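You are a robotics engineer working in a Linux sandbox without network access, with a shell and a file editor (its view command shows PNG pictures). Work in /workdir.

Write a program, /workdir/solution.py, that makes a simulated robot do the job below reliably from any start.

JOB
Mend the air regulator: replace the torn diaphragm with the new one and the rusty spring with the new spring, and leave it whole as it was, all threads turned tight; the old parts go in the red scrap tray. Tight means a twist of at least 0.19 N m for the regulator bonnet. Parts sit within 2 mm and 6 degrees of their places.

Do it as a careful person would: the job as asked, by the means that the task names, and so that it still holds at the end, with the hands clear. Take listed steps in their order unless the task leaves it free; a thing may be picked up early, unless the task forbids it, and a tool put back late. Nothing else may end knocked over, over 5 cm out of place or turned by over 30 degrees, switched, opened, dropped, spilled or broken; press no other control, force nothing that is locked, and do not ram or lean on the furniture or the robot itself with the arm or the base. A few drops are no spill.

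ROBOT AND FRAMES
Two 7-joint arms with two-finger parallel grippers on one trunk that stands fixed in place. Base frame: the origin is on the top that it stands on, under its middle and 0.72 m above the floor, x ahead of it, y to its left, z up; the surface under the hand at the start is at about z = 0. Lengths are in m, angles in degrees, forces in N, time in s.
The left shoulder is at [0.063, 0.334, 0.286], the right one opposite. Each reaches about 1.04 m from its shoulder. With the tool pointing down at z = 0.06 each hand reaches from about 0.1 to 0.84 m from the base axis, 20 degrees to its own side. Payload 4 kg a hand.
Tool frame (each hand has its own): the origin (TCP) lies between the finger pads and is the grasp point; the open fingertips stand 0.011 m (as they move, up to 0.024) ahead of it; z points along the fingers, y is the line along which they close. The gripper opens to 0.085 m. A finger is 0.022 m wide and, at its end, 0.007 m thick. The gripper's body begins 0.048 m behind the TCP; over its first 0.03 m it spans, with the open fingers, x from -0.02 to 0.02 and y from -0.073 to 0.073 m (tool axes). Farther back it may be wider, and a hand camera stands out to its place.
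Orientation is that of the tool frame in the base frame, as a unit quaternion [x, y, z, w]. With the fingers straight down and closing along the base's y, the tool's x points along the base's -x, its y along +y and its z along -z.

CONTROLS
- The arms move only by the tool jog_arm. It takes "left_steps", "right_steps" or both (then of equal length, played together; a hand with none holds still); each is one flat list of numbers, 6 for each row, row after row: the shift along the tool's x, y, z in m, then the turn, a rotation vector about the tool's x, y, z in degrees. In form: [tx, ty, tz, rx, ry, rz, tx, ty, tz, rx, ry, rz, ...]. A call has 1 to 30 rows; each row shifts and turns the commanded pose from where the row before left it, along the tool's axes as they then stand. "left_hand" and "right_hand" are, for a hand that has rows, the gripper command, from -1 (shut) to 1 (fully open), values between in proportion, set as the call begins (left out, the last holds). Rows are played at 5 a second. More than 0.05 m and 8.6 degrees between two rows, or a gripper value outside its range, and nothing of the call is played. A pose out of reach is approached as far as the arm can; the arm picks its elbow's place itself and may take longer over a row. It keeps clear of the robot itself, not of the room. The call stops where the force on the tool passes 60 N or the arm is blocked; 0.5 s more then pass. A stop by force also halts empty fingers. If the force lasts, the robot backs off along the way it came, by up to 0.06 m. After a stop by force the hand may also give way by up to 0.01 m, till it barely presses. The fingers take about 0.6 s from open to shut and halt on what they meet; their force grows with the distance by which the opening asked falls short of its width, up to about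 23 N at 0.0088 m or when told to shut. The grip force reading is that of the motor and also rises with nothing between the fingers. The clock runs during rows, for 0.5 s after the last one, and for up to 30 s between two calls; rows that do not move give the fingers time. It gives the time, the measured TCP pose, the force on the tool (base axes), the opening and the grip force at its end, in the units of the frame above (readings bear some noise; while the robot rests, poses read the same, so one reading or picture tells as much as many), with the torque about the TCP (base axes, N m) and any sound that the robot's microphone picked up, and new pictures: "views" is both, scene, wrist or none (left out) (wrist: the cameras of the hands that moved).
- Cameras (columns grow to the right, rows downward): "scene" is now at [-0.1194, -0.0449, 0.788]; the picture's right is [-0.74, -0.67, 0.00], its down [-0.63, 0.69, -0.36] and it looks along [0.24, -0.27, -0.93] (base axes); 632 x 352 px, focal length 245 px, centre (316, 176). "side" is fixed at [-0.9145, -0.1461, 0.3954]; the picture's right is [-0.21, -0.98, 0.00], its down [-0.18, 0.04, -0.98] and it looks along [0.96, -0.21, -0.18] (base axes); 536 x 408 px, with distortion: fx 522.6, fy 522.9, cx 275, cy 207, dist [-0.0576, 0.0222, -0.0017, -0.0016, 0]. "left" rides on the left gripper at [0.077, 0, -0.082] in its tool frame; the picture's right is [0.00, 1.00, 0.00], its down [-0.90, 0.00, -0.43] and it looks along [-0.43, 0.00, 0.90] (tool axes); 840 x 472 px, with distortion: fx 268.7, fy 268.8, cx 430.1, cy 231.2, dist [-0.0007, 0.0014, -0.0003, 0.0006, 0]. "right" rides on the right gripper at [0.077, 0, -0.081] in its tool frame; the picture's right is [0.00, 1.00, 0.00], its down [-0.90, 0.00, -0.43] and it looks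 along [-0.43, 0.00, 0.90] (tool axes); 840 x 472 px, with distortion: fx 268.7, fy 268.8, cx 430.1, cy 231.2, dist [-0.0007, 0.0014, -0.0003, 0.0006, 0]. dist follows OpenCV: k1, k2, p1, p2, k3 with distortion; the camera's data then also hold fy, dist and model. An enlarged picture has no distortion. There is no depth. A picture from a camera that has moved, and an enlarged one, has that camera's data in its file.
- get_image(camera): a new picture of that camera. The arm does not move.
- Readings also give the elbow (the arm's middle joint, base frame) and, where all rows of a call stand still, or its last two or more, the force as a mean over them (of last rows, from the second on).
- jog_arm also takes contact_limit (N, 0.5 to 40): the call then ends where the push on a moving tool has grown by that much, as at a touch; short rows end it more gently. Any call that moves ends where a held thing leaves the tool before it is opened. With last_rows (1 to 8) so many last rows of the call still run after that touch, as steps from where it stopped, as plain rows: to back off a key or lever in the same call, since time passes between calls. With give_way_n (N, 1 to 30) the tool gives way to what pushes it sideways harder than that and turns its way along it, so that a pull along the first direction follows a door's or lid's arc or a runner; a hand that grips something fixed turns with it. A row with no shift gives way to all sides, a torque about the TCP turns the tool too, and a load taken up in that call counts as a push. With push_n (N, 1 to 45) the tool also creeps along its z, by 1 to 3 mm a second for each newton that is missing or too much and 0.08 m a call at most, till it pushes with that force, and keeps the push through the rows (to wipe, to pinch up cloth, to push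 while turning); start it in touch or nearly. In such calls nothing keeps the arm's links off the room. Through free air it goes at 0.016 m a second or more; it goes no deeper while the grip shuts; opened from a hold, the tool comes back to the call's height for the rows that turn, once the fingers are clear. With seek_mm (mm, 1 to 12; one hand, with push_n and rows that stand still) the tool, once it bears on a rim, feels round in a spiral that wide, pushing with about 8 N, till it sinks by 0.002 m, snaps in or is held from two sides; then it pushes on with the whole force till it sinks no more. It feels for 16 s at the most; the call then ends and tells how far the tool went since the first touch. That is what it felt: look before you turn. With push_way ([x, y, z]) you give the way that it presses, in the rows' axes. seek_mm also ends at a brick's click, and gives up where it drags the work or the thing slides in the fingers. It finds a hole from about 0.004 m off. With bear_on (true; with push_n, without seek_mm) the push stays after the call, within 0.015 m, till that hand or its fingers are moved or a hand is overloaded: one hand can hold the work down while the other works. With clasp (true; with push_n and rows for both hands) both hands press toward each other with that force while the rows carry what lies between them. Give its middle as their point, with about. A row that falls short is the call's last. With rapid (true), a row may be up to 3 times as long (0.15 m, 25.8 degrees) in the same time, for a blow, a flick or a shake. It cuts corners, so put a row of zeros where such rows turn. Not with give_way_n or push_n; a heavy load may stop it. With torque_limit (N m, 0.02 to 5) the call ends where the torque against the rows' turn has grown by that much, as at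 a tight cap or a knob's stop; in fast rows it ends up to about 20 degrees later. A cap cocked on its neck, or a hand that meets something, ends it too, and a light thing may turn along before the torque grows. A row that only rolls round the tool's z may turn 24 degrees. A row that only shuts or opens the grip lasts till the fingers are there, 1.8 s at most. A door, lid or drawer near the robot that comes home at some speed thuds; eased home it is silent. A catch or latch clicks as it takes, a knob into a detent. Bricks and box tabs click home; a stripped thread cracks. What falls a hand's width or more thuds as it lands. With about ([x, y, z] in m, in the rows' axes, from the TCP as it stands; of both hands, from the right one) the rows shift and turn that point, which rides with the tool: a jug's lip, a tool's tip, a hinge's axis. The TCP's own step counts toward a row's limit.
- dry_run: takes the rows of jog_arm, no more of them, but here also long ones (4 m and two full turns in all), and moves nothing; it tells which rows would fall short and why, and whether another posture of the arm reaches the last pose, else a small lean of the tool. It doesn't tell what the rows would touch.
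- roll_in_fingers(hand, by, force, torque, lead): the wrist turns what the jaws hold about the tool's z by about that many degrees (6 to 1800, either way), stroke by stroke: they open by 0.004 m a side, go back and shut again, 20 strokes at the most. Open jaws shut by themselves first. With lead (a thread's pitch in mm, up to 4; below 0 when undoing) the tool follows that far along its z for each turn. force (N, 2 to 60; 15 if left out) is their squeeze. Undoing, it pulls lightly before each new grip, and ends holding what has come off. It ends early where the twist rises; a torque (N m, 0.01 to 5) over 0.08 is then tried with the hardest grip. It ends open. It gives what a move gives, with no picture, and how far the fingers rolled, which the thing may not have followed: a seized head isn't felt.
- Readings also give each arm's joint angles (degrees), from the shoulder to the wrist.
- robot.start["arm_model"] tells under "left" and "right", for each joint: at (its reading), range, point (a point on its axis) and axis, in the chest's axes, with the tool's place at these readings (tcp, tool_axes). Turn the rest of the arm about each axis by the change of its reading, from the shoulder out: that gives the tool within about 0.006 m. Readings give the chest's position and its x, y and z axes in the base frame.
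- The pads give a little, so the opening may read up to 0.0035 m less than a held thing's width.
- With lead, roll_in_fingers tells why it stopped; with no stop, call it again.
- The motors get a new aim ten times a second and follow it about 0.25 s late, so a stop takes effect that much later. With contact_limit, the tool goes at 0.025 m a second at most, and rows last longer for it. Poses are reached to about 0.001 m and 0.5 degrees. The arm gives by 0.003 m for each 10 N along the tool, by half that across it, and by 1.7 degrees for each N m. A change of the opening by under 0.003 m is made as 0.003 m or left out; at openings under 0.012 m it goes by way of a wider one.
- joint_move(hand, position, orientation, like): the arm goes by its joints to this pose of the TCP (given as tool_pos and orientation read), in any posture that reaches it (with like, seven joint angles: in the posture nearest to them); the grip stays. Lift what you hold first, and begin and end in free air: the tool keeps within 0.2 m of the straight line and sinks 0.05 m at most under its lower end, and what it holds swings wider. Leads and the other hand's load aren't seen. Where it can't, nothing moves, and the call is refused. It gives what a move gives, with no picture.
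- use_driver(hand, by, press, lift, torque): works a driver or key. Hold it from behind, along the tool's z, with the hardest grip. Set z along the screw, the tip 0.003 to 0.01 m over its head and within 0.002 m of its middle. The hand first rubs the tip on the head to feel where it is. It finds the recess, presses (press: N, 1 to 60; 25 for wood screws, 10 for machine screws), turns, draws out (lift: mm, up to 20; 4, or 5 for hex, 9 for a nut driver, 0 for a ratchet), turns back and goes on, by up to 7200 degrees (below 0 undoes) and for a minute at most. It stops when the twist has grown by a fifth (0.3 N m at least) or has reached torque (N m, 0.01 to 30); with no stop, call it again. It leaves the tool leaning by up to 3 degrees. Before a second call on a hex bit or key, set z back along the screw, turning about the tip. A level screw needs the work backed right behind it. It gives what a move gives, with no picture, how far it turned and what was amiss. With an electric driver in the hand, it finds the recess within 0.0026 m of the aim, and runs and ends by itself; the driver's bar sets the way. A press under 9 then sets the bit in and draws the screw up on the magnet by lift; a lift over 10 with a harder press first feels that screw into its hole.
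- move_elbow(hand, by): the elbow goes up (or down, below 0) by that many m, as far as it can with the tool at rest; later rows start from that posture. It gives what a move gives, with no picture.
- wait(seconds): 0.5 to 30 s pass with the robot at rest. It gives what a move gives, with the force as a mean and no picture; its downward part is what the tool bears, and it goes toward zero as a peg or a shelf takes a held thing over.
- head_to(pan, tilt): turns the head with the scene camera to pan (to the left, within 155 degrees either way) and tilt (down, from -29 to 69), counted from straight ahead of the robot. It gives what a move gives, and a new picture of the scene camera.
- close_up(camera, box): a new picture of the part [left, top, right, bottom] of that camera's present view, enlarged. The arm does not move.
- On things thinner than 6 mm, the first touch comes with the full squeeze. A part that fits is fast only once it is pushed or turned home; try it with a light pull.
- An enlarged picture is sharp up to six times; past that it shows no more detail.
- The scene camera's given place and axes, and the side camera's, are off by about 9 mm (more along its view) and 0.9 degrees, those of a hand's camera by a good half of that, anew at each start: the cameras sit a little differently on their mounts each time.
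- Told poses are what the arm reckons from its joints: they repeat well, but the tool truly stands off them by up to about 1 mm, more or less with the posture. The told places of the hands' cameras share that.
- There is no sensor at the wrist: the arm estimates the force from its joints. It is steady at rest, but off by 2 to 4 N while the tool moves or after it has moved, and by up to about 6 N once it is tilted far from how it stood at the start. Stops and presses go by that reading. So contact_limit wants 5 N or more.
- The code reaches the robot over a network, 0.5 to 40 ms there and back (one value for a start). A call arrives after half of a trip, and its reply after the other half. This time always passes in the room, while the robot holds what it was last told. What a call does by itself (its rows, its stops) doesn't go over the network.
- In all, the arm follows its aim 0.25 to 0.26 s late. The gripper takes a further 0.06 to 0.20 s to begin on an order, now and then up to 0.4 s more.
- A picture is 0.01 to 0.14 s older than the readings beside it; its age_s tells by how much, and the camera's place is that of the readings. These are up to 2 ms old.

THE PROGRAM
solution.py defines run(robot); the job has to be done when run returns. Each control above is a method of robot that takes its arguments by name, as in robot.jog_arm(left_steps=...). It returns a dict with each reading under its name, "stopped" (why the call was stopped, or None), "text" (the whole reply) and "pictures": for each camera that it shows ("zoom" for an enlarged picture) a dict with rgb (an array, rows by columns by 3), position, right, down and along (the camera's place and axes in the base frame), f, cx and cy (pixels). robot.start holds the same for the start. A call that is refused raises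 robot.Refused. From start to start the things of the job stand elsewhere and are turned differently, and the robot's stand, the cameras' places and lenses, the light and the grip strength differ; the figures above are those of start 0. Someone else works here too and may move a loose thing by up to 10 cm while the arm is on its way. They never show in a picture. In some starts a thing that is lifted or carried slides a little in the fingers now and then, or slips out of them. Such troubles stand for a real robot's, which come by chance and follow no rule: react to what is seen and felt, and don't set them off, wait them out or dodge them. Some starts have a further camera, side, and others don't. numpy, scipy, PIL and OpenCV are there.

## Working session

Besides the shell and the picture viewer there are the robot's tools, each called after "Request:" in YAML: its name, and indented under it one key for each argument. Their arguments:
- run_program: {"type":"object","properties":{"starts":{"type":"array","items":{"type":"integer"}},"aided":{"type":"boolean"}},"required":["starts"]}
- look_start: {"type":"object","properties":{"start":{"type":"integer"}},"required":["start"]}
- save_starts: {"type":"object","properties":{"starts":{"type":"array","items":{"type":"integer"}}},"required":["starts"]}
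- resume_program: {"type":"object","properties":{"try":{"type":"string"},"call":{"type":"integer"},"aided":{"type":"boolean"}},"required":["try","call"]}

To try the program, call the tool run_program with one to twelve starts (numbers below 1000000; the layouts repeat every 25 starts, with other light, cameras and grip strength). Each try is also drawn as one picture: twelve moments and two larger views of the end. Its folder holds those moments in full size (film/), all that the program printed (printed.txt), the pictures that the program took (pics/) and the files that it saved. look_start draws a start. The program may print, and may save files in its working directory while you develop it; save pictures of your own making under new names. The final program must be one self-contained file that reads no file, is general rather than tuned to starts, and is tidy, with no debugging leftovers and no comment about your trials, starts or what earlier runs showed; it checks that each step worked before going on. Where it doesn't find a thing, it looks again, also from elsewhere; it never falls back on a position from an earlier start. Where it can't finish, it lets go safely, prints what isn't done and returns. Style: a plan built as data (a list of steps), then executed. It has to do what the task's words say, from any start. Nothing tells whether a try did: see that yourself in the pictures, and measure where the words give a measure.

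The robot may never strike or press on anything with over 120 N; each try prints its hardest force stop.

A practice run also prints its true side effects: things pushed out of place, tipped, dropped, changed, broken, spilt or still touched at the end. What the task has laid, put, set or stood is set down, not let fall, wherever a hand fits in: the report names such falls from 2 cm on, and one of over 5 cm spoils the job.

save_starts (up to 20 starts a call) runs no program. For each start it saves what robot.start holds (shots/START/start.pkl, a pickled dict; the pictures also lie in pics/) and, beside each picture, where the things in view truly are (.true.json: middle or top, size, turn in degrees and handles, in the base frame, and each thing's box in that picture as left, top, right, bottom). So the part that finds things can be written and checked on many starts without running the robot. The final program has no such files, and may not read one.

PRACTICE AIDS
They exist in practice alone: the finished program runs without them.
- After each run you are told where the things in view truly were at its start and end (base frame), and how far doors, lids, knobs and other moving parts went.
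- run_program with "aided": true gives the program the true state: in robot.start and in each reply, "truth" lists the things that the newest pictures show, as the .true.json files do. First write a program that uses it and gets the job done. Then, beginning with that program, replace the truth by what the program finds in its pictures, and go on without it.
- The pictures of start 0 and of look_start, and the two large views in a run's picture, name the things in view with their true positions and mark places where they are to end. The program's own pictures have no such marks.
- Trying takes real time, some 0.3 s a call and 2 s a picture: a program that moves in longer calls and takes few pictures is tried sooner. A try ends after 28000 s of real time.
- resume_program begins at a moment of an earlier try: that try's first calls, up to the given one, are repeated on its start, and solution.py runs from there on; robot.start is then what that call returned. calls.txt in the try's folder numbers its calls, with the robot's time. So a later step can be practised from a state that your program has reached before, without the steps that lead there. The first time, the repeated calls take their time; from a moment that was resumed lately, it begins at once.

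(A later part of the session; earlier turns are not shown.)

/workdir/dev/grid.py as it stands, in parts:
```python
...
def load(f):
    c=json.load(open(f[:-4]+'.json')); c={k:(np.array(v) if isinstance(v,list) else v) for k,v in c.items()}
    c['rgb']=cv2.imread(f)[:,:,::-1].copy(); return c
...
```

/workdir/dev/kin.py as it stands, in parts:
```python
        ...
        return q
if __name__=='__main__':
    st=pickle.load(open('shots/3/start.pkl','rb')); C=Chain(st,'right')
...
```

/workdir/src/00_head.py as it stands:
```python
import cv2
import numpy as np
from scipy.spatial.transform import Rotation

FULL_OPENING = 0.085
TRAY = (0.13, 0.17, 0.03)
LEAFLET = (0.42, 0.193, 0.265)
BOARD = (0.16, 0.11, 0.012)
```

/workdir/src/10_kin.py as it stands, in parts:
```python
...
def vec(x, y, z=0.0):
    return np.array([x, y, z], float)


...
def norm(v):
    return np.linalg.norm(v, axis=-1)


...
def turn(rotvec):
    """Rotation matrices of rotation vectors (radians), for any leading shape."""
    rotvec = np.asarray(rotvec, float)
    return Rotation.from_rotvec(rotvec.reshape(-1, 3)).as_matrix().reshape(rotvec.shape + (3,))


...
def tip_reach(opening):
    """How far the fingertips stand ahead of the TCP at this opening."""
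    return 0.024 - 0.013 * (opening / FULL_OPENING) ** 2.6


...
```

View /tmp/m.png

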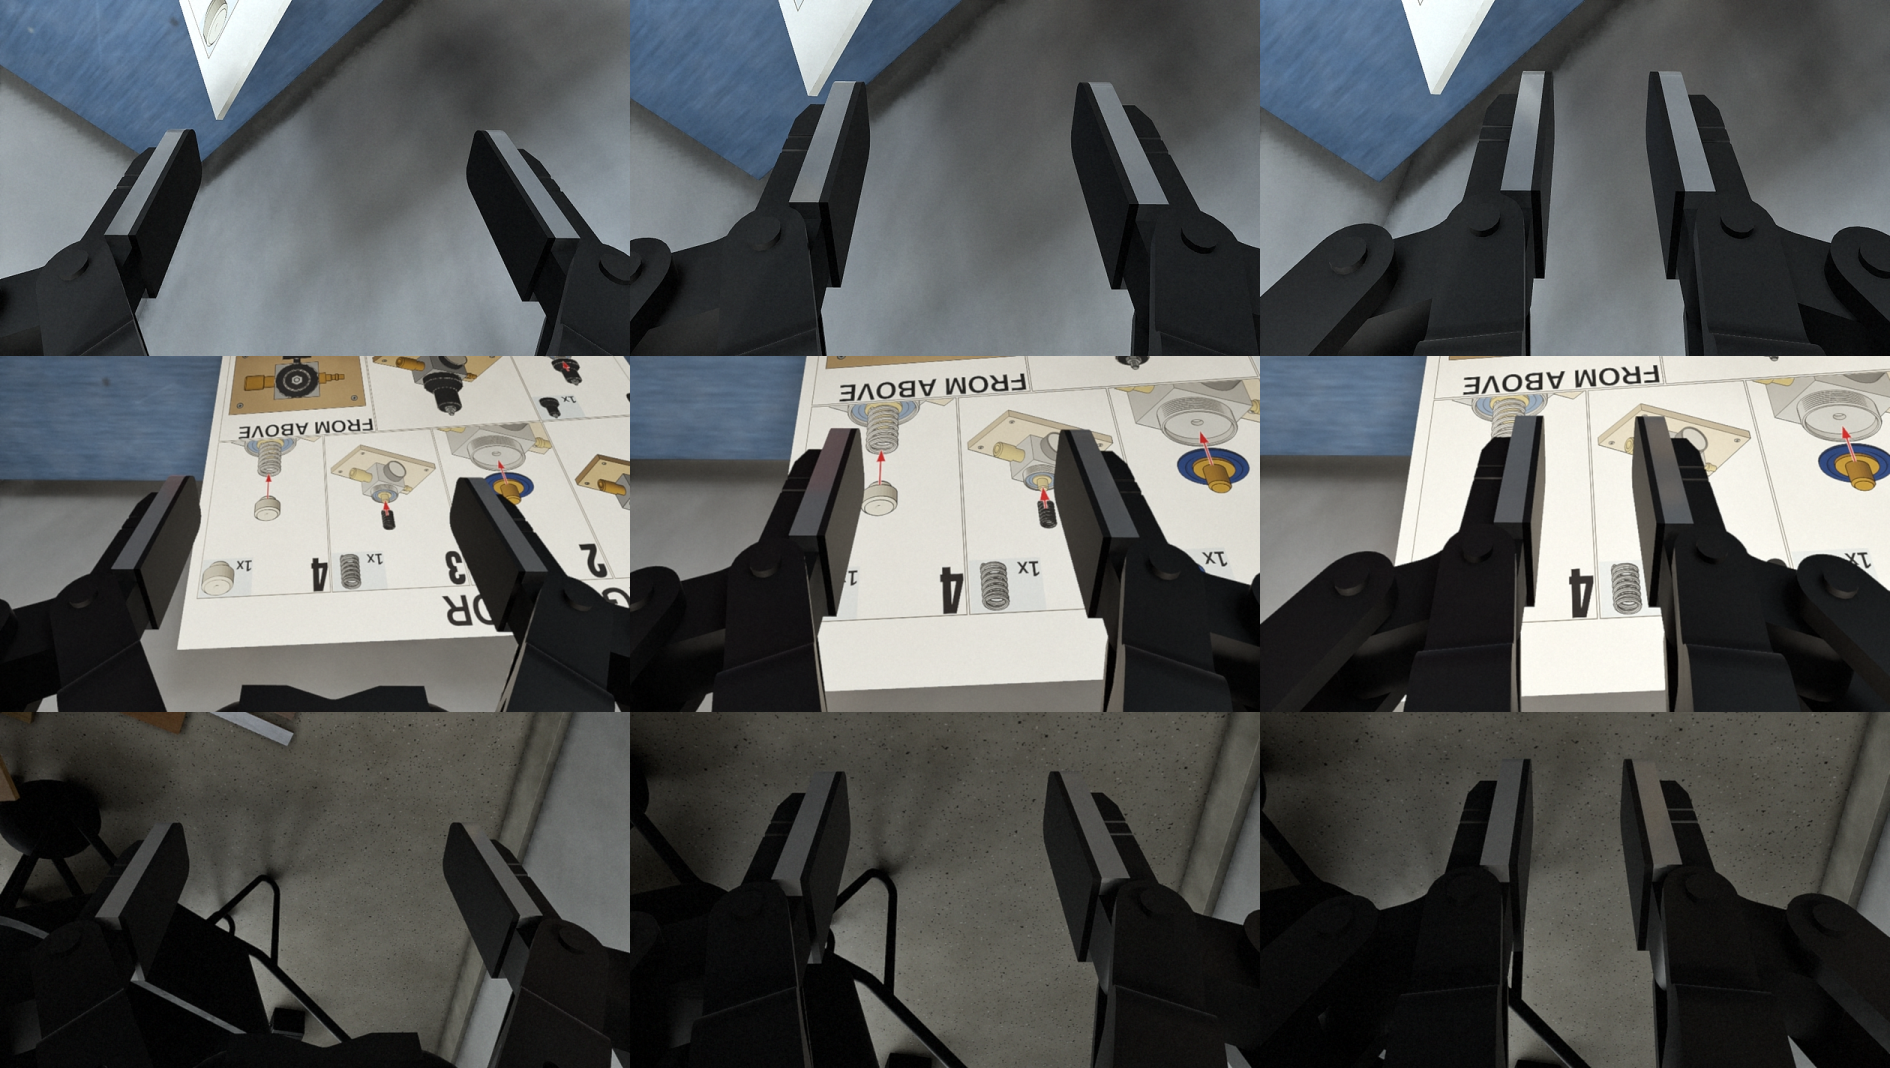

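```bash
cd /workdir && cat > dev/vis0.py <<'E'
import sys,pickle,time
exec(open('src/00_head.py').read()); exec(open('src/10_kin.py').read())
np.set_printoptions(precision=4, suppress=True, linewidth=200)
class Picture:
    def __init__(self, data, mount=np.eye(4)):
        told = np.array([data["right"], data["down"], data["along"]])
        self.rgb, self.focal, self.centre = data["rgb"], data["f"], np.array([data["cx"], data["cy"]])
        self.axes = mount[:3, :3] @ told
        self.position = data["position"] - mount[:3, 3] @ self.axes
        self.size = np.array(self.rgb.shape[1::-1])
        self.blurred = {}
    def project(self, points):
        p = (points - self.position) @ self.axes.T
        return p[..., :2] / np.maximum(p[..., 2:], 1e-3) * self.focal + self.centre
    def scale(self, point):
        return self.focal / ((point - self.position) @ self.axes[2])
    def relief(self, blur):
        if blur not in self.blurred:
            image = self.rgb.astype(np.float32)
            level = cv2.blur(cv2.blur(image.mean(2), (25, 25)), (25, 25)) + 12
            self.blurred[blur] = cv2.GaussianBlur(image, (0, 0), blur), level
        return self.blurred[blur]
    def steps(self, points, tangents, blur):
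        uv = self.project(points)
        along = self.project(points + 1e-4 * tangents) - uv
        across = along[..., ::-1] * [blur, -blur] / (norm(along)[..., None] + 1e-9)
        image, level = self.relief(blur)
        return (sample(image, uv + across) - sample(image, uv - across)) / sample(level, uv)[..., None]
def sample(image, uv):
    return cv2.remap(image, uv.astype(np.float32), None, cv2.INTER_LINEAR, borderMode=cv2.BORDER_REPLICATE)
def best_fit(score, guesses, stages, keep=30, count=400):
    random = np.random.default_rng(0)
    for stage in stages:
        marks = score(guesses, stage)
        order = np.argsort(-marks)[:keep]
        best = guesses[order]
        a, b, c = best[random.integers(keep, size=(3, count))]
        guesses = np.vstack([best, a + (b - c) * random.uniform(0.2, 1.0, (count, 1))])
    return best[0], marks[order[0]]
def draw(pic,pts,col=(0,255,0),im=None,r=1):
    im=pic.rgb.copy() if im is None else im
    for u,v in pic.project(pts): cv2.circle(im,(int(u*16),int(v*16)),r*16,col,-1,cv2.LINE_AA,4)
    return im
def show(ims,cols=3,s=0.75,out='/tmp/m.png'):
    ims=[cv2.resize(i,None,fx=s,fy=s,interpolation=cv2.INTER_AREA if s<=1 else cv2.INTER_CUBIC) for i in ims]
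    h=max(i.shape[0] for i in ims); w=max(i.shape[1] for i in ims)
    W=np.zeros((h*((len(ims)+cols-1)//cols),w*cols,3),np.uint8)
    for k,i in enumerate(ims): W[k//cols*h:k//cols*h+i.shape[0],k%cols*w:k%cols*w+i.shape[1]]=i
    cv2.imwrite(out,W[:,:,::-1])
E
cat > dev/t_fing.py <<'E'
exec(open('dev/vis0.py').read())
# told mount
M=[]
for s in range(25):
    d=pickle.load(open(f'data/survey{s}.pkl','rb'))
    for f in d['fingers'][:2]:
        p=f['pic']; M.append(np.r_[(p['position']-f['pos'])@f['rot'],p['along']@f['rot'],p['right']@f['rot']])
M=np.array(M)
for k in (0,1): print(M[k::2].mean(0),M[k::2].std(0))
d=pickle.load(open(f'data/survey0.pkl','rb')); f=d['fingers'][2]
im=f['pic']['rgb']; show([(255*(im[80:420,150:380]/255)**0.6).astype(np.uint8),(255*(d['fingers'][0]['pic']['rgb'][130:470,80:310]/255)**0.6).astype(np.uint8)],2,3)
E
python3 dev/t_fing.py
```

```text
[ 0.077   0.     -0.0813 -0.4302  0.0001  0.9027 -0.0002  1.     -0.0002] [0.0008 0.0004 0.0003 0.0008 0.0008 0.0004 0.0011 0.     0.0007]
[ 0.077  -0.0001 -0.0804 -0.4302  0.0001  0.9027  0.      1.     -0.0001] [0.0008 0.0008 0.0003 0.0007 0.0009 0.0003 0.001  0.     0.001 ]
```

View /tmp/m.png

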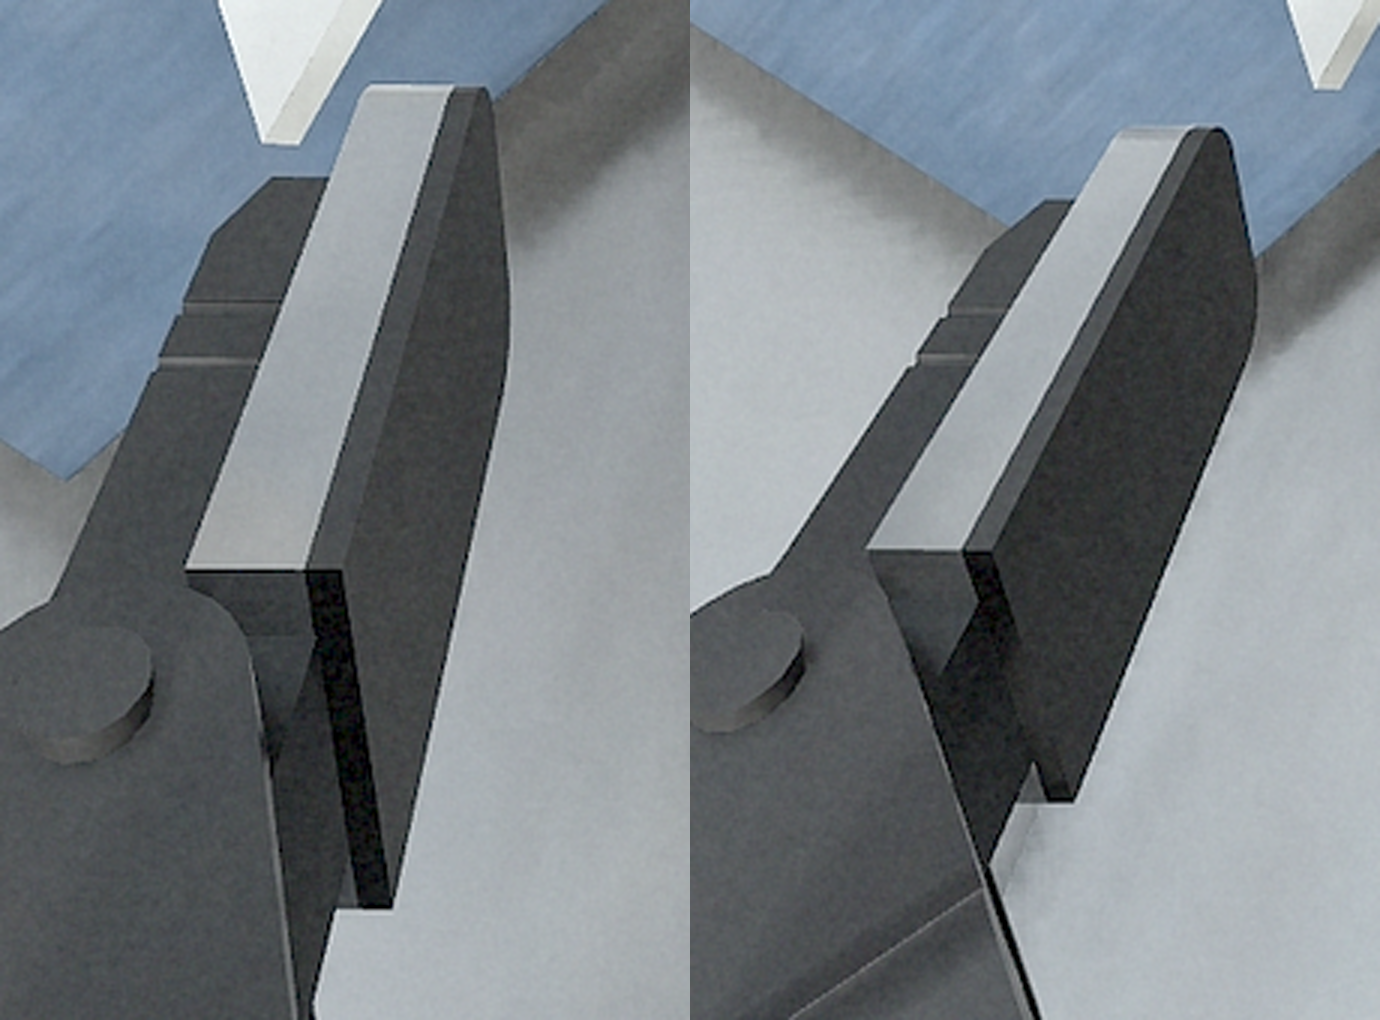

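```bash
cd /workdir && cat > /tmp/a.py <<'E'
exec(open('dev/vis0.py').read())
import re,glob,json
L=open('runs/012_start3/printed.txt').read().split('\n'); last=None; P=[]
for l in L:
    m=re.search(r' p=\[(.*?)\] z=\[(.*?)\] yaw=(\S+)',l)
    if m: last=(np.array(m[1].split(),float),l)
    if l.startswith('PIC'): P.append((last[0],l))
fs=sorted(glob.glob('runs/012_start3/pics/*_right.json'))
print(len(P),len(fs))
a=np.arcsin(0.4302); M=np.array([[0,1,0],[-np.cos(a),0,-np.sin(a)],[-np.sin(a),0,np.cos(a)]])
for (p,l),f in zip(P,fs):
    c=json.load(open(f)); A=np.array([c['right'],c['down'],c['along']]); R=A.T@M
    print(l[:30].ljust(30),p,((np.array(c['position'])-p)@R*1000).round(1))
for s in (0,1,2):
    d=pickle.load(open(f'data/survey{s}.pkl','rb')); st=pickle.load(open(f'shots/{s}/start.pkl','rb'))
    for f in d['fingers']:
        c=f['pic'];A=np.array([c['right'],c['down'],c['along']]); R=A.T@M
        print(s,f['hand'],f['pos'],((np.array(c['position'])-f['pos'])@R*1000).round(1),st[f['hand']+'_tool_pos'], st['arm_model'][f['hand']]['tcp'])
E
python3 /tmp/a.py
```

```text
20 20
PIC inhand bonnet              [0.2598 0.2512 0.1896] [ 78.    0.  -80.2]
PIC spring button              [0.1201 0.1845 0.1762] [ 77.8  -0.1 -80.4]
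PIC inhand spring button       [0.1196 0.1858 0.1563] [ 77.8  -0.1 -80.2]
PIC rusty spring               [0.1202 0.1855 0.1513] [ 77.8  -0.1 -80.5]
PIC inhand rusty spring        [0.1196 0.1854 0.1315] [ 78.   -0.1 -80.4]
PIC torn diaphragm             [0.1189 0.1856 0.1424] [ 77.8  -0.1 -80.5]
PIC inhand torn diaphragm      [0.1197 0.1852 0.123 ] [ 78.   -0.3 -80.3]
PIC neck                       [0.1202 0.1849 0.1181] [ 78.   -0.2 -80.6]
PIC new diaphragm              [0.0944 0.0705 0.0795] [ 77.9  -0.2 -80.5]
PIC inhand new diaphragm       [0.0942 0.0697 0.0597] [ 77.9  -0.1 -80.2]
PIC target new diaphragm       [0.1203 0.1848 0.1173] [ 77.8  -0.3 -80.5]
PIC new spring                 [0.2072 0.0832 0.0851] [ 78.1  -0.5 -80.5]
PIC inhand new spring          [0.2074 0.0837 0.065 ] [ 77.6  -0.1 -80.7]
PIC target new spring          [0.1198 0.1845 0.1264] [ 77.8  -0.3 -80.4]
PIC spring button              [0.2607 0.161  0.081 ] [ 78.    0.1 -80.4]
PIC inhand spring button       [0.2597 0.1603 0.0615] [ 77.8  -0.1 -80.4]
PIC target spring button       [0.1198 0.1848 0.1511] [ 77.6   0.  -80.3]
PIC stack                      [0.1198 0.1855 0.1795] [ 77.9  -0.1 -80.4]
PIC regulator bonnet           [0.2598 0.2498 0.1054] [ 77.8  -0.3 -80.3]
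PIC inhand regulator bonnet    [0.2597 0.2503 0.0852] [ 77.8  -0.3 -80.6]
0 left [ 0.5386 -0.0709  0.3141] [ 77.6   0.2 -81.3] [0.5386, -0.0707, 0.3141] [0.5385, -0.0708, 0.0282]
0 right [ 0.4375 -0.5364  0.3307] [ 76.5   1.  -80.2] [0.4376, -0.5363, 0.3307] [0.4375, -0.5363, 0.0451]
0 left [ 0.5386 -0.0709  0.3141] [ 77.6   0.2 -81.2] [0.5386, -0.0707, 0.3141] [0.5385, -0.0708, 0.0282]
0 right [ 0.4375 -0.5364  0.3307] [ 76.5   1.  -80.2] [0.4376, -0.5363, 0.3307] [0.4375, -0.5363, 0.0451]
0 left [ 0.5386 -0.0709  0.314 ] [ 77.6   0.2 -81.3] [0.5386, -0.0707, 0.3141] [0.5385, -0.0708, 0.0282]
0 right [ 0.4375 -0.5364  0.3307] [ 76.5   1.  -80.2] [0.4376, -0.5363, 0.3307] [0.4375, -0.5363, 0.0451]
1 left [0.5426 0.039  0.3333] [ 76.4  -0.  -81.7] [0.5426, 0.039, 0.3333] [0.5425, 0.039, 0.0477]
1 right [ 0.3486 -0.2997  0.3841] [ 76.5  -1.2 -80.3] [0.3486, -0.2997, 0.3841] [0.3485, -0.2997, 0.0984]
1 left [0.5426 0.039  0.3333] [ 76.4  -0.  -81.6] [0.5426, 0.039, 0.3333] [0.5425, 0.039, 0.0477]
1 right [ 0.3486 -0.2997  0.3841] [ 76.5  -1.2 -80.3] [0.3486, -0.2997, 0.3841] [0.3485, -0.2997, 0.0984]
1 left [0.5426 0.039  0.3332] [ 76.4   0.  -81.7] [0.5426, 0.039, 0.3333] [0.5425, 0.039, 0.0477]
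1 right [ 0.3486 -0.2997  0.3841] [ 76.5  -1.2 -80.3] [0.3486, -0.2997, 0.3841] [0.3485, -0.2997, 0.0984]
2 left [ 0.4591 -0.0282  0.4023] [ 76.7  -0.8 -81.3] [0.4591, -0.0281, 0.4023] [0.4591, -0.0284, 0.1166]
2 right [ 0.3988 -0.4271  0.348 ] [ 78.2  -0.1 -80. ] [0.3988, -0.427, 0.348] [0.3987, -0.427, 0.062]
2 left [ 0.4591 -0.0282  0.4023] [ 76.7  -0.8 -81.3] [0.4591, -0.0281, 0.4023] [0.4591, -0.0284, 0.1166]
2 right [ 0.3988 -0.4271  0.348 ] [ 78.2  -0.1 -80. ] [0.3988, -0.427, 0.348] [0.3987, -0.427, 0.062]
2 left [ 0.4591 -0.0282  0.4023] [ 76.7  -0.8 -81.3] [0.4591, -0.0281, 0.4023] [0.4591, -0.0284, 0.1166]
2 right [ 0.3988 -0.4271  0.348 ] [ 78.2  -0.1 -80. ] [0.3988, -0.427, 0.348] [0.3987, -0.427, 0.062]
```

```bash
cd /workdir && cat > dev/t_fing.py <<'E'
exec(open('dev/vis0.py').read())
from scipy.optimize import least_squares
def lines(w,g,tip=None):
    a,b,L,tx,tz,dw,hw=g[:7]
    tip=tip_reach(w) if tip is None else tip
    seg=np.array([[(hw,a,-L+.001),(hw,a,-.007)],[(hw,b,-L+.001),(hw,b,-.007)],[(hw,a+.0007,-L),(hw,b-.0007,-L)],[(tx,.0008,tz),(tx,b-.001,tz)],
         [(-hw,0,-L+.001),(-hw,0,-.007)],[(-hw,.0003,-L),(-hw,.0018,-L)],[(-.004,0,0),(.004,0,0)]])+[0,w/2+dw,tip]
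    seg=np.vstack([seg,seg*[1,-1,1]]); t=np.linspace(0,1,10)[:,None]
    P=seg[:,:1]+(seg[:,1:]-seg[:,:1])*t; T=np.broadcast_to(seg[:,1:]-seg[:,:1],P.shape)
    return P.reshape(-1,3),(T/norm(T)[...,None]).reshape(-1,3)
def placed(f,g,x,tip=None):
    P,T=lines(f['width'],g,tip); R=turn(x[...,3:]*10)
    return (P@R.swapaxes(-1,-2)+x[...,None,:3])@f['rot'].T+f['pos'], T@R.swapaxes(-1,-2)@f['rot'].T
g0=np.array([.0015,.0075,.0375,.010,-.002,0,.011])
def cem(fs,g):
    def score(x,mm):
        out=0
        for f in fs:
            pic=f['P']; P,T=placed(f,g,x); s=norm(pic.steps(P,T,max(0.8,mm*1e-3*pic.scale(f['pos']))))
            out=out+(s/(s+0.5)).mean(1)
        return out/len(fs)
    rng=np.random.default_rng(1)
    return best_fit(score,rng.normal(size=(3000,6))*[.004,.004,.004,.0007,.0007,.0007],[2]*4+[1]*5+[.5]*5+[.25]*6+[.1]*10)
if __name__=='__main__':
    out=[];ims=[]
    for s in range(25):
        d=pickle.load(open(f'data/survey{s}.pkl','rb'))
        for k in (0,1):
            fs=d['fingers'][k::2]
            for f in fs: f['P']=Picture(f['pic'])
            t=time.time(); x,m=cem(fs[1:2],g0); print(s,k,(x[:3]*1000).round(1),np.degrees(x[3:]*10).round(2),round(m,2),round(time.time()-t,2))
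            if s<2 and k==0: ims+=[draw(f['P'],placed(f,g0,x)[0]) for f in fs]
            out.append(x)
    print(np.mean(out,0)*1000,np.std(out,0)*1000); pickle.dump(out,open('/tmp/x.pkl','wb'))
    show(ims,3,0.78)
E
python3 dev/t_fing.py
```

```text
0 0 [-1.6  5.4 -4. ] [-0.53  0.18  0.04] 0.44 0.37
0 1 [-4.8  2.1 -2.3] [-0.65  0.21  0.34] 0.43 0.34
1 0 [ -1.3   2.9 -10.6] [0.22 0.11 0.33] 0.46 0.33
1 1 [ 2.5 -6.5  0.9] [ 0.82 -0.11  0.59] 0.46 0.35
2 0 [-4.3 -2.3  4. ] [-0.59  0.58 -0.59] 0.37 0.32
2 1 [ 0.4 -3.   1.3] [0.02 0.13 0.2 ] 0.42 0.34
3 0 [-1.8  5.5  1.5] [-0.02  0.52 -0.  ] 0.48 0.33
3 1 [-1.3  3.3  0.3] [ 0.96 -0.4   1.06] 0.38 0.36
4 0 [ 1.5  0.3 -2.8] [-0.46  0.08 -0.12] 0.42 0.33
4 1 [0.6 0.6 2.6] [ 1.14 -0.31 -1.62] 0.29 0.33
5 0 [ 0.8 -6.  -3.8] [ 0.16 -0.61  0.73] 0.36 0.32
5 1 [ 6.3  2.7 -6.9] [-0.31  0.35  0.25] 0.52 0.33
6 0 [-1.   1.6 -2.2] [-0.59 -0.18  0.05] 0.4 0.31
6 1 [-0.   2.2  8.5] [ 0.3  -0.95  0.15] 0.29 0.32
7 0 [ 1.2 -6.6 -3.9] [ 0.16 -0.03 -0.08] 0.43 0.32
7 1 [1.5 0.7 1.1] [0.45 1.3  0.11] 0.41 0.32
8 0 [ 0.5  1.6 -5.3] [-0.32 -0.57 -0.63] 0.4 0.32
8 1 [ 1.  -3.5 -8.7] [-0.31  0.78 -0.41] 0.41 0.32
9 0 [ 9.7 -4.2  2.3] [-0.11  1.5  -0.53] 0.35 0.32
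9 1 [ 2.9 -5.3 -7.9] [0.05 0.17 0.24] 0.47 0.31
10 0 [  1.7  -1.4 -12.6] [ 0.29 -0.27  0.56] 0.45 0.33
10 1 [ 3.5 -0.7 -5.6] [0.06 0.39 0.23] 0.43 0.33
11 0 [-1.7 -7.   2.2] [ 0.31 -0.02 -0.32] 0.36 0.33
11 1 [-3.3  0.9  3.6] [0.59 2.58 0.53] 0.4 0.33
12 0 [ 0.6  1.5 -0.8] [0.38 2.19 1.02] 0.38 0.32
12 1 [-1.1  8.2  5.2] [ 0.32  0.06 -0.53] 0.54 0.32
13 0 [0.4 0.3 1.4] [-0.32 -0.12 -0.41] 0.45 0.31
13 1 [10.1  4.1 -5.8] [ 0.27  0.71 -0.22] 0.43 0.32
14 0 [-0.3  7.1  2.5] [-0.3  -0.03  0.18] 0.41 0.32
14 1 [ 0.   2.2 -9.1] [ 0.64 -0.11  0.65] 0.44 0.33
15 0 [-8.4  1.7  1.4] [ 0.01 -0.08  0.14] 0.42 0.33
15 1 [-4.4 -4.6  3.2] [-0.5   0.98 -0.92] 0.33 0.34
16 0 [-0.2  1.8 11. ] [ 0.05 -0.11  0.47] 0.4 0.32
16 1 [ 0.4 -5.9  7.2] [ 0.39 -0.5   0.7 ] 0.39 0.33
17 0 [ 4.1 -2.7  0.1] [-0.43 -0.37 -0.47] 0.39 0.33
17 1 [-4.6  2.5  5.7] [ 0.08  0.12 -0.36] 0.41 0.33
18 0 [-2.4 -1.1  8.7] [0.97 0.79 0.1 ] 0.45 0.33
18 1 [ 6.1 -3.3  8.3] [1.89 0.05 1.19] 0.38 0.32
19 0 [-8.1 -5.7 -0.6] [0.13 0.58 0.05] 0.45 0.32
19 1 [-2.  -0.1  3.9] [ 0.32  1.34 -0.24] 0.37 0.34
20 0 [-2.9  3.2  0.6] [ 0.33 -0.76 -1.07] 0.35 0.33
20 1 [-0.3 -1.3  3.7] [ 0.85  0.2  -0.44] 0.31 0.34
21 0 [-0.4 -1.7  0.9] [-0.22  0.66 -0.38] 0.44 0.32
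21 1 [-1.1  1.  -1.9] [ 0.16 -3.61  0.54] 0.3 0.32
22 0 [-5.   1.9  5.4] [ 0.61 -1.17  0.68] 0.34 0.32
22 1 [ 8.6  3.5 -7.3] [-0.53  0.23 -0.14] 0.37 0.32
23 0 [-3.  -1.3  5.2] [-0.53  0.32  0.14] 0.47 0.32
23 1 [-2.8 -0.8 -0. ] [ 0.24 -0.39 -0.06] 0.44 0.33
24 0 [-1.   3.1 -0.2] [ 0.04  0.65 -0.45] 0.48 0.33
24 1 [-3.2  1.5 -2.8] [-0.8  -0.19 -0.49] 0.46 0.33
[-0.1617 -0.0279 -0.047   0.1971  0.2399  0.0277] [3.7923 3.6285 5.2362 0.9163 1.5419 0.9595]
```

View /tmp/m.png

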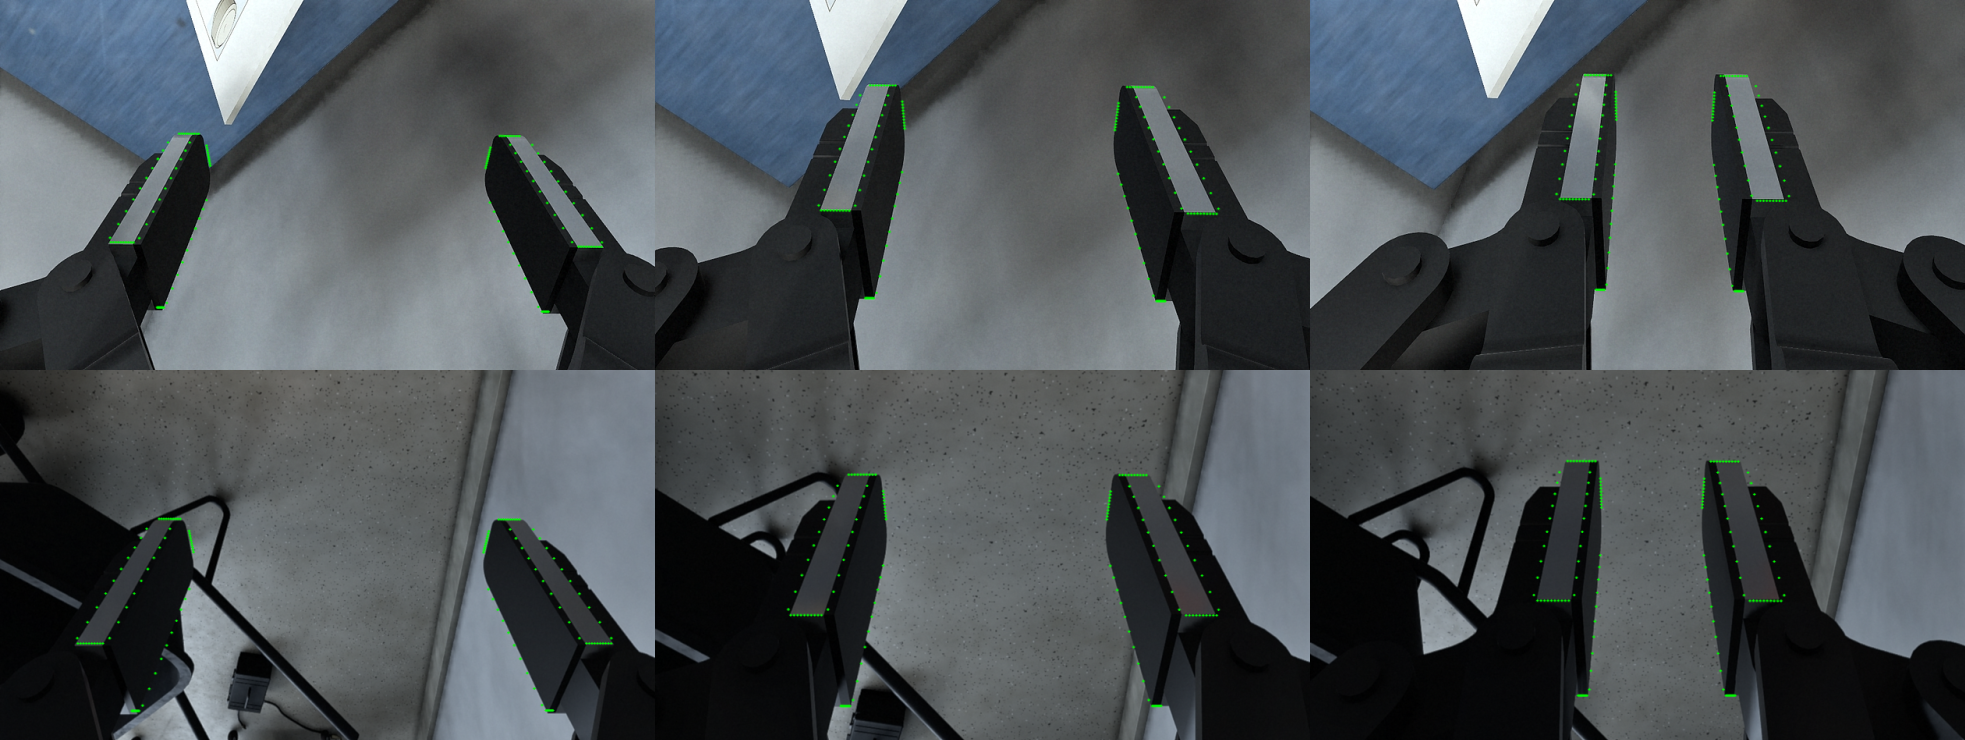

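```bash
cd /workdir && cat > dev/t_fing2.py <<'E'
__name__='x'
exec(open('dev/t_fing.py').read())
X=np.array(pickle.load(open('/tmp/x.pkl','rb'))); F=[]
for s in range(25):
    d=pickle.load(open(f'data/survey{s}.pkl','rb'))
    for k in (0,1):
        fs=d['fingers'][k::2]
        for f in fs: f['P']=Picture(f['pic']); f['G']=cv2.GaussianBlur(f['pic']['rgb'].mean(2).astype(np.float32),(0,0),0.8)
        F.append(fs)
X[:,3:]*=0.3
def corr(f,P,T,rng,sign):
    pic=f['P']; uv=pic.project(P); a=pic.project(P+1e-4*T)-uv; n=a[:,::-1]*[1,-1]/norm(a)[:,None]
    o=np.arange(-rng,rng+.01,0.25); q=uv[:,None]+n[:,None]*o[:,None]
    g=(sample(f['G'],q+n[:,None])-sample(f['G'],q-n[:,None]))
    g=np.where(sign[:,None]==0,abs(g),g*sign[:,None]); g=cv2.GaussianBlur(g.astype(np.float32),(0,0),1.5,sigmaY=0.01)
    i=g.argmax(1); w=g.max(1); ok=(w>5)&(i>0)&(i<len(o)-1)
    return uv+n*o[i][:,None],n,ok
G=np.r_[g0,tip_reach(.085),tip_reach(.022),0,0]
def model(f,j,G,x):
    tip=[G[7],tip_reach(.05),G[8]][j]; g=G[:7].copy(); g[5]+=[G[9],0,G[10]][j]
    f=dict(f,width=f['width']); return placed(f,g,x,tip)
sg=np.repeat([1,-1,0,0,0,0,0,-1,1,0,0,0,0,0],10)
for it,rng in enumerate([7,5,3,3,2,2]):
    H=np.zeros((len(G),len(G))); B=np.zeros(len(G)); keep=[]; R=[]
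    for c,fs in enumerate(F):
        C=[corr(f,*model(f,j,G,X[c]),rng,SG if (SG:=sg) is not None else 0) for j,f in enumerate(fs)]
        def res(G,x): return np.concatenate([((f['P'].project(model(f,j,G,x)[0])-C[j][0])*C[j][1]).sum(1)*C[j][2] for j,f in enumerate(fs)])
        r=res(G,X[c]); w=1/np.sqrt(1+(r/(rng/4))**2); R.append(np.where(r==0,np.nan,r))
        Jg=np.array([(res(G+e*1e-6,X[c])-r)/1e-6 for e in np.eye(len(G))]).T*w[:,None]; Jx=np.array([(res(G,X[c]+e*1e-6)-r)/1e-6 for e in np.eye(6)]).T*w[:,None]; r=r*w
        Hi=np.linalg.inv(Jx.T@Jx); H+=Jg.T@Jg-Jg.T@Jx@Hi@Jx.T@Jg; B+=Jg.T@r-Jg.T@Jx@Hi@Jx.T@r; keep.append((Hi,Jx,Jg,r))
    H+=np.diag([0,0,0,1e10,0,0,0,0,0,0,0]); dG=-np.linalg.solve(H,B); G=G+dG
    for c,(Hi,Jx,Jg,r) in enumerate(keep): X[c]-=Hi@Jx.T@(r+Jg@dG)
    print(it,(G*1000).round(2),np.nanmedian(abs(np.array(R))).round(3))
R=np.array(R).reshape(50,3,14,10); print(np.nanmedian(R,axis=(0,3)).round(2)); print(np.nanmedian(R[...,-3:]-R[...,:3],axis=(0,3)).round(2))
print('mean',(X[:,:3].mean(0)*1000).round(2),np.degrees(X[:,3:].mean(0)*10).round(2),'std',(X[:,:3].std(0)*1000).round(2),np.degrees(X[:,3:].std(0)*10).round(2))
pickle.dump((G,X),open('/tmp/GX.pkl','wb'))
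print([round(f['width'],4) for fs in F[:8] for f in fs])
E
python3 dev/t_fing2.py 2>&1 | grep -v Warn
```

```text
  R=np.array(R).reshape(50,3,14,10); print(np.nanmedian(R,axis=(0,3)).round(2)); print(np.nanmedian(R[...,-3:]-R[...,:3],axis=(0,3)).round(2))
0 [ 0.17  7.48 40.93 10.01 -1.23  2.34 12.08  9.91 24.08  1.66 -1.28] 1.5
1 [-0.02  7.41 41.7  10.01 -0.88  2.87 12.29  9.59 24.2   2.02 -1.56] 0.5
2 [-0.04  7.32 41.94 10.02 -0.77  3.03 12.36  9.51 24.22  2.14 -1.65] 0.25
3 [-0.05  7.28 41.9  10.03 -0.76  3.   12.35  9.51 24.22  2.13 -1.64] 0.25
4 [-0.05  7.29 42.01 10.03 -0.71  3.07 12.38  9.48 24.23  2.18 -1.68] 0.25
5 [-0.05  7.31 42.12 10.04 -0.67  3.14 12.41  9.45 24.24  2.23 -1.72] 0.25
[[-0.25 -0.25 -0.25  0.5   0.25 -0.25 -0.25  0.25  0.25  0.25 -0.25 -0.25 -0.25 -0.25]
 [-0.25 -0.25  0.25 -0.25  0.25 -0.25  0.25 -0.25  0.25  0.25  0.25  0.25 -0.25  0.25]
 [-0.25  0.25  0.25 -0.25 -0.25 -0.25 -0.25 -0.25 -0.25 -0.25  0.25  0.25 -0.25  0.25]]
[[-0.37   nan  0.25 -0.25 -0.25  0.   -0.   -0.75   nan -0.    0.5   0.25  0.    0.  ]
 [-0.     nan  0.   -0.   -0.25  0.   -0.    0.     nan -0.    0.5   0.25  0.   -0.  ]
 [-0.     nan  0.   -0.25 -0.25  0.    0.    0.     nan  0.    0.    0.    0.    0.  ]]
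mean [-8.98 -0.1  12.1 ] [0.01 0.26 0.08] std [4.11 4.07 5.84] [0.35 0.28 0.29]
[0.0853, 0.0504, 0.0225, 0.0853, 0.05, 0.0221, 0.0851, 0.0504, 0.0223, 0.0851, 0.0499, 0.0221, 0.0851, 0.0504, 0.0224, 0.0851, 0.0499, 0.0221, 0.0851, 0.0504, 0.0224, 0.0851, 0.0501, 0.0221]
```

```bash
cd /workdir && sed -i 's/np.diag(\[0,0,0,1e10,0,0,0,0,0,0,0\])/np.diag([0,0,0,1e14,0,0,0,0,0,1e16,1e16])/; s/^G=np.r_\[g0,/g0[:2]=.0019,.0072\nG=np.r_[g0,/; s/\[7,5,3,3,2,2\]/[7,7,5,4,3,3,2,2]/' dev/t_fing2.py && python3 dev/t_fing2.py 2>&1 | grep -v Warn
```

```text
  R=np.array(R).reshape(50,3,14,10); print(np.nanmedian(R,axis=(0,3)).round(2)); print(np.nanmedian(R[...,-3:]-R[...,:3],axis=(0,3)).round(2))
0 [ 0.37  6.68 37.45 10.   -2.19  0.03 11.   10.78 23.82  0.    0.  ] 1.5
1 [ 0.    6.6  37.46 10.   -2.09  0.03 10.98 10.69 23.85  0.    0.  ] 0.5
2 [-0.01  6.57 37.45 10.   -2.04  0.03 10.98 10.69 23.86  0.    0.  ] 0.5
3 [-0.01  6.57 37.45 10.   -2.02  0.02 10.98 10.68 23.86  0.    0.  ] 0.25
4 [-0.01  6.57 37.44 10.   -2.01  0.02 10.98 10.68 23.86  0.    0.  ] 0.25
5 [-0.01  6.56 37.44 10.   -2.01  0.02 10.98 10.68 23.86  0.    0.  ] 0.25
6 [-0.01  6.57 37.44 10.   -1.99  0.02 10.98 10.68 23.86  0.    0.  ] 0.25
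7 [-0.01  6.57 37.43 10.   -1.99  0.02 10.97 10.68 23.86  0.    0.  ] 0.25
[[ 0.25  0.25  0.25  0.25  0.25 -0.25  0.25  0.25  0.    0.25  0.25 -0.25 -0.25 -0.25]
 [-0.25 -0.25  0.25 -0.25 -0.25 -0.   -0.25  0.25  0.25  0.25 -0.25  0.25 -0.25  0.25]
 [-0.25 -0.25  0.25 -0.25  0.25 -0.25  0.25 -0.25 -0.25  0.25  0.25 -0.25 -0.25 -0.25]]
[[ 0.     nan  0.5  -0.5   0.    0.   -0.   -0.75   nan -0.    0.75 -0.   -0.    0.  ]
 [ 0.     nan  0.   -0.5   0.    0.    0.    0.     nan -0.25  0.5   0.   -0.    0.  ]
 [ 0.     nan  0.25 -0.   -0.    0.    0.    0.     nan -0.    0.    0.    0.    0.  ]]
mean [ 0.5  -0.09 -0.53] [0.   0.01 0.07] std [3.67 3.64 5.2 ] [0.35 0.28 0.29]
[0.0853, 0.0504, 0.0225, 0.0853, 0.05, 0.0221, 0.0851, 0.0504, 0.0223, 0.0851, 0.0499, 0.0221, 0.0851, 0.0504, 0.0224, 0.0851, 0.0499, 0.0221, 0.0851, 0.0504, 0.0224, 0.0851, 0.0501, 0.0221]
```

```bash
cd /workdir && sed -i 's/np.repeat(\[1,-1,0,0,0,0,0,-1,1,/np.repeat([-1,1,0,0,0,0,0,1,-1,/' dev/t_fing2.py && python3 dev/t_fing2.py 2>&1 | grep -v Warn | tail -9
```

```text
7 [ 1.55  6.62 37.44 10.   -1.97  0.02 10.96 10.68 23.86  0.    0.  ] 0.25
[[-0.25  0.25  0.25  0.25  0.25 -0.25  0.25 -0.25 -0.25  0.25 -0.25 -0.25 -0.25 -0.25]
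 [-0.25 -0.25  0.25 -0.25 -0.25 -0.25 -0.25  0.25  0.25  0.25 -0.25  0.25 -0.25  0.25]
 [ 0.25 -0.25  0.25 -0.25  0.25 -0.25  0.25 -0.25 -0.25  0.25  0.25 -0.25 -0.25 -0.25]]
[[-0.    0.    0.   -0.63  0.    0.    0.   -0.   -0.    0.    0.75 -0.   -0.    0.  ]
 [-0.    0.    0.   -0.5   0.    0.   -0.    0.   -0.    0.    0.25 -0.   -0.    0.  ]
 [-0.    0.    0.   -0.   -0.    0.    0.    0.    0.    0.    0.12  0.   -0.    0.  ]]
mean [ 0.49 -0.09 -0.53] [-0.   -0.03  0.07] std [3.67 3.64 5.2 ] [0.35 0.28 0.29]
[0.0853, 0.0504, 0.0225, 0.0853, 0.05, 0.0221, 0.0851, 0.0504, 0.0223, 0.0851, 0.0499, 0.0221, 0.0851, 0.0504, 0.0224, 0.0851, 0.0499, 0.0221, 0.0851, 0.0504, 0.0224, 0.0851, 0.0501, 0.0221]
```

```bash
cd /workdir && python3 - <<'E'
s=open('src/10_kin.py').read()
s=s.replace("return 0.024 - 0.013 * (opening / FULL_OPENING) ** 2.6","return np.sqrt(0.057 ** 2 - (opening / 2 - 0.0058) ** 2) - 0.0329")
open('src/10_kin.py','w').write(s)
E
cat > dev/t_fing3.py <<'E'
__name__='x'
exec(open('dev/t_fing.py').read())
G,X=pickle.load(open('/tmp/GX.pkl','rb')); g=G[:7]
F=[]
for s in range(25):
    d=pickle.load(open(f'data/survey{s}.pkl','rb'))
    for k in (0,1):
        fs=d['fingers'][k::2]
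        for f in fs: f['P']=Picture(f['pic'])
        F.append(fs)
def cem(fs,stages,prior,**kw):
    def score(x,mm):
        out=0
        for f in fs:
            pic=f['P']; P,T=placed(f,g,x); s=norm(pic.steps(P,T,max(0.8,mm*1e-3*pic.scale(f['pos']))))
            out=out+(s/(s+0.5)).mean(1)
        return out/len(fs)-prior*((x[:,3:]/0.00055)**2).sum(1)
    rng=np.random.default_rng(1)
    return best_fit(score,rng.normal(size=(4000,6))*[.005,.005,.007,.0006,.0006,.0006],stages,**kw)
for sel,st,pr in (([1],[2]*4+[1]*5+[.5]*5+[.25]*6+[.1]*10,0),([1],[2]*4+[1]*5+[.5]*5+[.25]*6+[.1]*10,0.002),([0,2],[2]*4+[1]*5+[.5]*5+[.25]*6+[.1]*10,0.001)):
    E=[];t=time.time()
    for c,fs in enumerate(F):
        x,m=cem([fs[i] for i in sel],st,pr); e=[]
        for z in (0.02,0.08): 
            p=np.array([0,0,z]); e+=list(turn(x[3:]*10)@p+x[:3]-turn(X[c,3:]*10)@p-X[c,:3])
        E.append(np.r_[np.array(e)*1000,m])
    E=np.array(E); print(sel,pr,'mean',E.mean(0).round(2),'std',E.std(0).round(2),'max',abs(E).max(0).round(2),'min score',E[:,-1].min().round(2),(time.time()-t)/50)
E
python3 dev/t_fing3.py
```

```text
bash:  2911 Killed                     python3 dev/t_fing3.py
```

```bash
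cd /workdir && sed -i "s/        E.append(np.r_\[np.array(e)\*1000,m\])/        E.append(np.r_[np.array(e)*1000,m]); [f['P'].blurred.clear() for f in fs]/" dev/t_fing3.py && python3 dev/t_fing3.py
```

```text
[1] 0 mean [-0.01 -0.01 -0.07  0.19 -0.11 -0.07  0.56] std [0.28 0.07 0.31 0.7  0.26 0.31 0.08] max [0.87 0.25 1.24 2.15 0.86 1.24 0.69] min score 0.42 0.3841830539703369
[1] 0.002 mean [-0.04  0.02 -0.12 -0.02 -0.   -0.12  0.55] std [0.29 0.08 0.39 0.51 0.29 0.39 0.08] max [1.11 0.29 1.34 1.48 0.82 1.34 0.68] min score 0.37 0.40448971748352053
[0, 2] 0.001 mean [-0.04 -0.   -0.02  0.02 -0.01 -0.02  0.57] std [0.17 0.08 0.16 0.4  0.28 0.16 0.07] max [0.54 0.24 0.48 1.28 0.78 0.48 0.69] min score 0.4 0.7760336017608642
```

```bash
cd /workdir && cat > dev/views.py <<'E'
exec(open('dev/vis0.py').read())
import re,glob,json
sys.path.insert(0,'dev'); from grid import load
def mount_of(start,k):
    G,X=pickle.load(open('/tmp/GX.pkl','rb')); x=X[2*start+k]; f=pickle.load(open(f'data/survey{start}.pkl','rb'))['fingers'][k]; c=f['pic']
    told=np.array([c['right'],c['down'],c['along']]); A=told@f['rot']; o=told@(f['pos']-c['position'])
    M=np.eye(4); M[:3,:3]=A@turn(x[3:]*10)@A.T; M[:3,3]=o+A@x[:3]-M[:3,:3]@o
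    return M
M=mount_of(3,1)
L=open('runs/012_start3/printed.txt').read().split('\n'); V=[]
for l in L:
    m=re.search(r' p=\[(.*?)\] z=\[(.*?)\] yaw=(\S+).* w=(\S+)',l)
    if m: last=(np.array(m[1].split(),float),float(m[4]))
    if l.startswith('PIC'): V.append(dict(pos=last[0],w=last[1],tag=l[4:]))
a=np.arcsin(0.4302); NOM=np.array([[0,1,0],[-np.cos(a),0,-np.sin(a)],[-np.sin(a),0,np.cos(a)]])
zs=sorted(f for f in glob.glob('runs/012_start3/pics/*_zoom.png') if '150' not in f and '152' not in f)
for v,f,g in zip(V,zs,sorted(glob.glob('runs/012_start3/pics/*_right.png'))):
    c=load(f); v['pic']=Picture(c,M); v['full']=Picture(load(g),M); v['rot']=np.array([c['right'],c['down'],c['along']]).T@NOM
def ring(r,z,n=72):
    a=np.linspace(0,2*np.pi,n,endpoint=False); return np.c_[r*np.cos(a),r*np.sin(a),0*a+z],np.c_[-np.sin(a),np.cos(a),0*a]
E
cat > /tmp/a.py <<'E'
exec(open('dev/views.py').read())
for i,v in enumerate(V): print(i,v['tag'],v['pos'])
P=vec(.12,.185)
def ov(i,foot,rings):
    pic=V[i]['pic']; im=(255*(pic.rgb/255)**0.7).astype(np.uint8)
    for r,z in rings: im=draw(pic,foot+ring(r,z,40)[0],im=im)
    return im
show([ov(7,P,[(.0245,.067),(.023,.067),(.0245,.056)]),ov(5,P,[(.0245,.067),(.023,.067),(.013,.067),(.007,.081)]),
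 ov(8,vec(.094,.07),[(.022,.002),(.013,.004),(.007,.018)]),ov(11,vec(.207,.083),[(.011,.0015),(.011,.0325),(.008,.0325)]),
 ov(14,vec(.261,.16),[(.011,.006),(.011,.016)]),ov(18,vec(.261,.251),[(.029,0),(.029,.014),(.0175,.027),(.0175,.057),(.003,.074)])],2,1.1)
E
python3 /tmp/a.py; cp /tmp/GX.pkl data/
```

```text
0 inhand bonnet [0.2598 0.2512 0.1896]
1 spring button [0.1201 0.1845 0.1762]
2 inhand spring button [0.1196 0.1858 0.1563]
3 rusty spring [0.1202 0.1855 0.1513]
4 inhand rusty spring [0.1196 0.1854 0.1315]
5 torn diaphragm [0.1189 0.1856 0.1424]
6 inhand torn diaphragm [0.1197 0.1852 0.123 ]
7 neck [0.1202 0.1849 0.1181]
8 new diaphragm [0.0944 0.0705 0.0795]
9 inhand new diaphragm [0.0942 0.0697 0.0597]
10 target new diaphragm [0.1203 0.1848 0.1173]
11 new spring [0.2072 0.0832 0.0851]
12 inhand new spring [0.2074 0.0837 0.065 ]
13 target new spring [0.1198 0.1845 0.1264]
14 spring button [0.2607 0.161  0.081 ]
15 inhand spring button [0.2597 0.1603 0.0615]
16 target spring button [0.1198 0.1848 0.1511]
17 stack [0.1198 0.1855 0.1795]
18 regulator bonnet [0.2598 0.2498 0.1054]
19 inhand regulator bonnet [0.2597 0.2503 0.0852]
```

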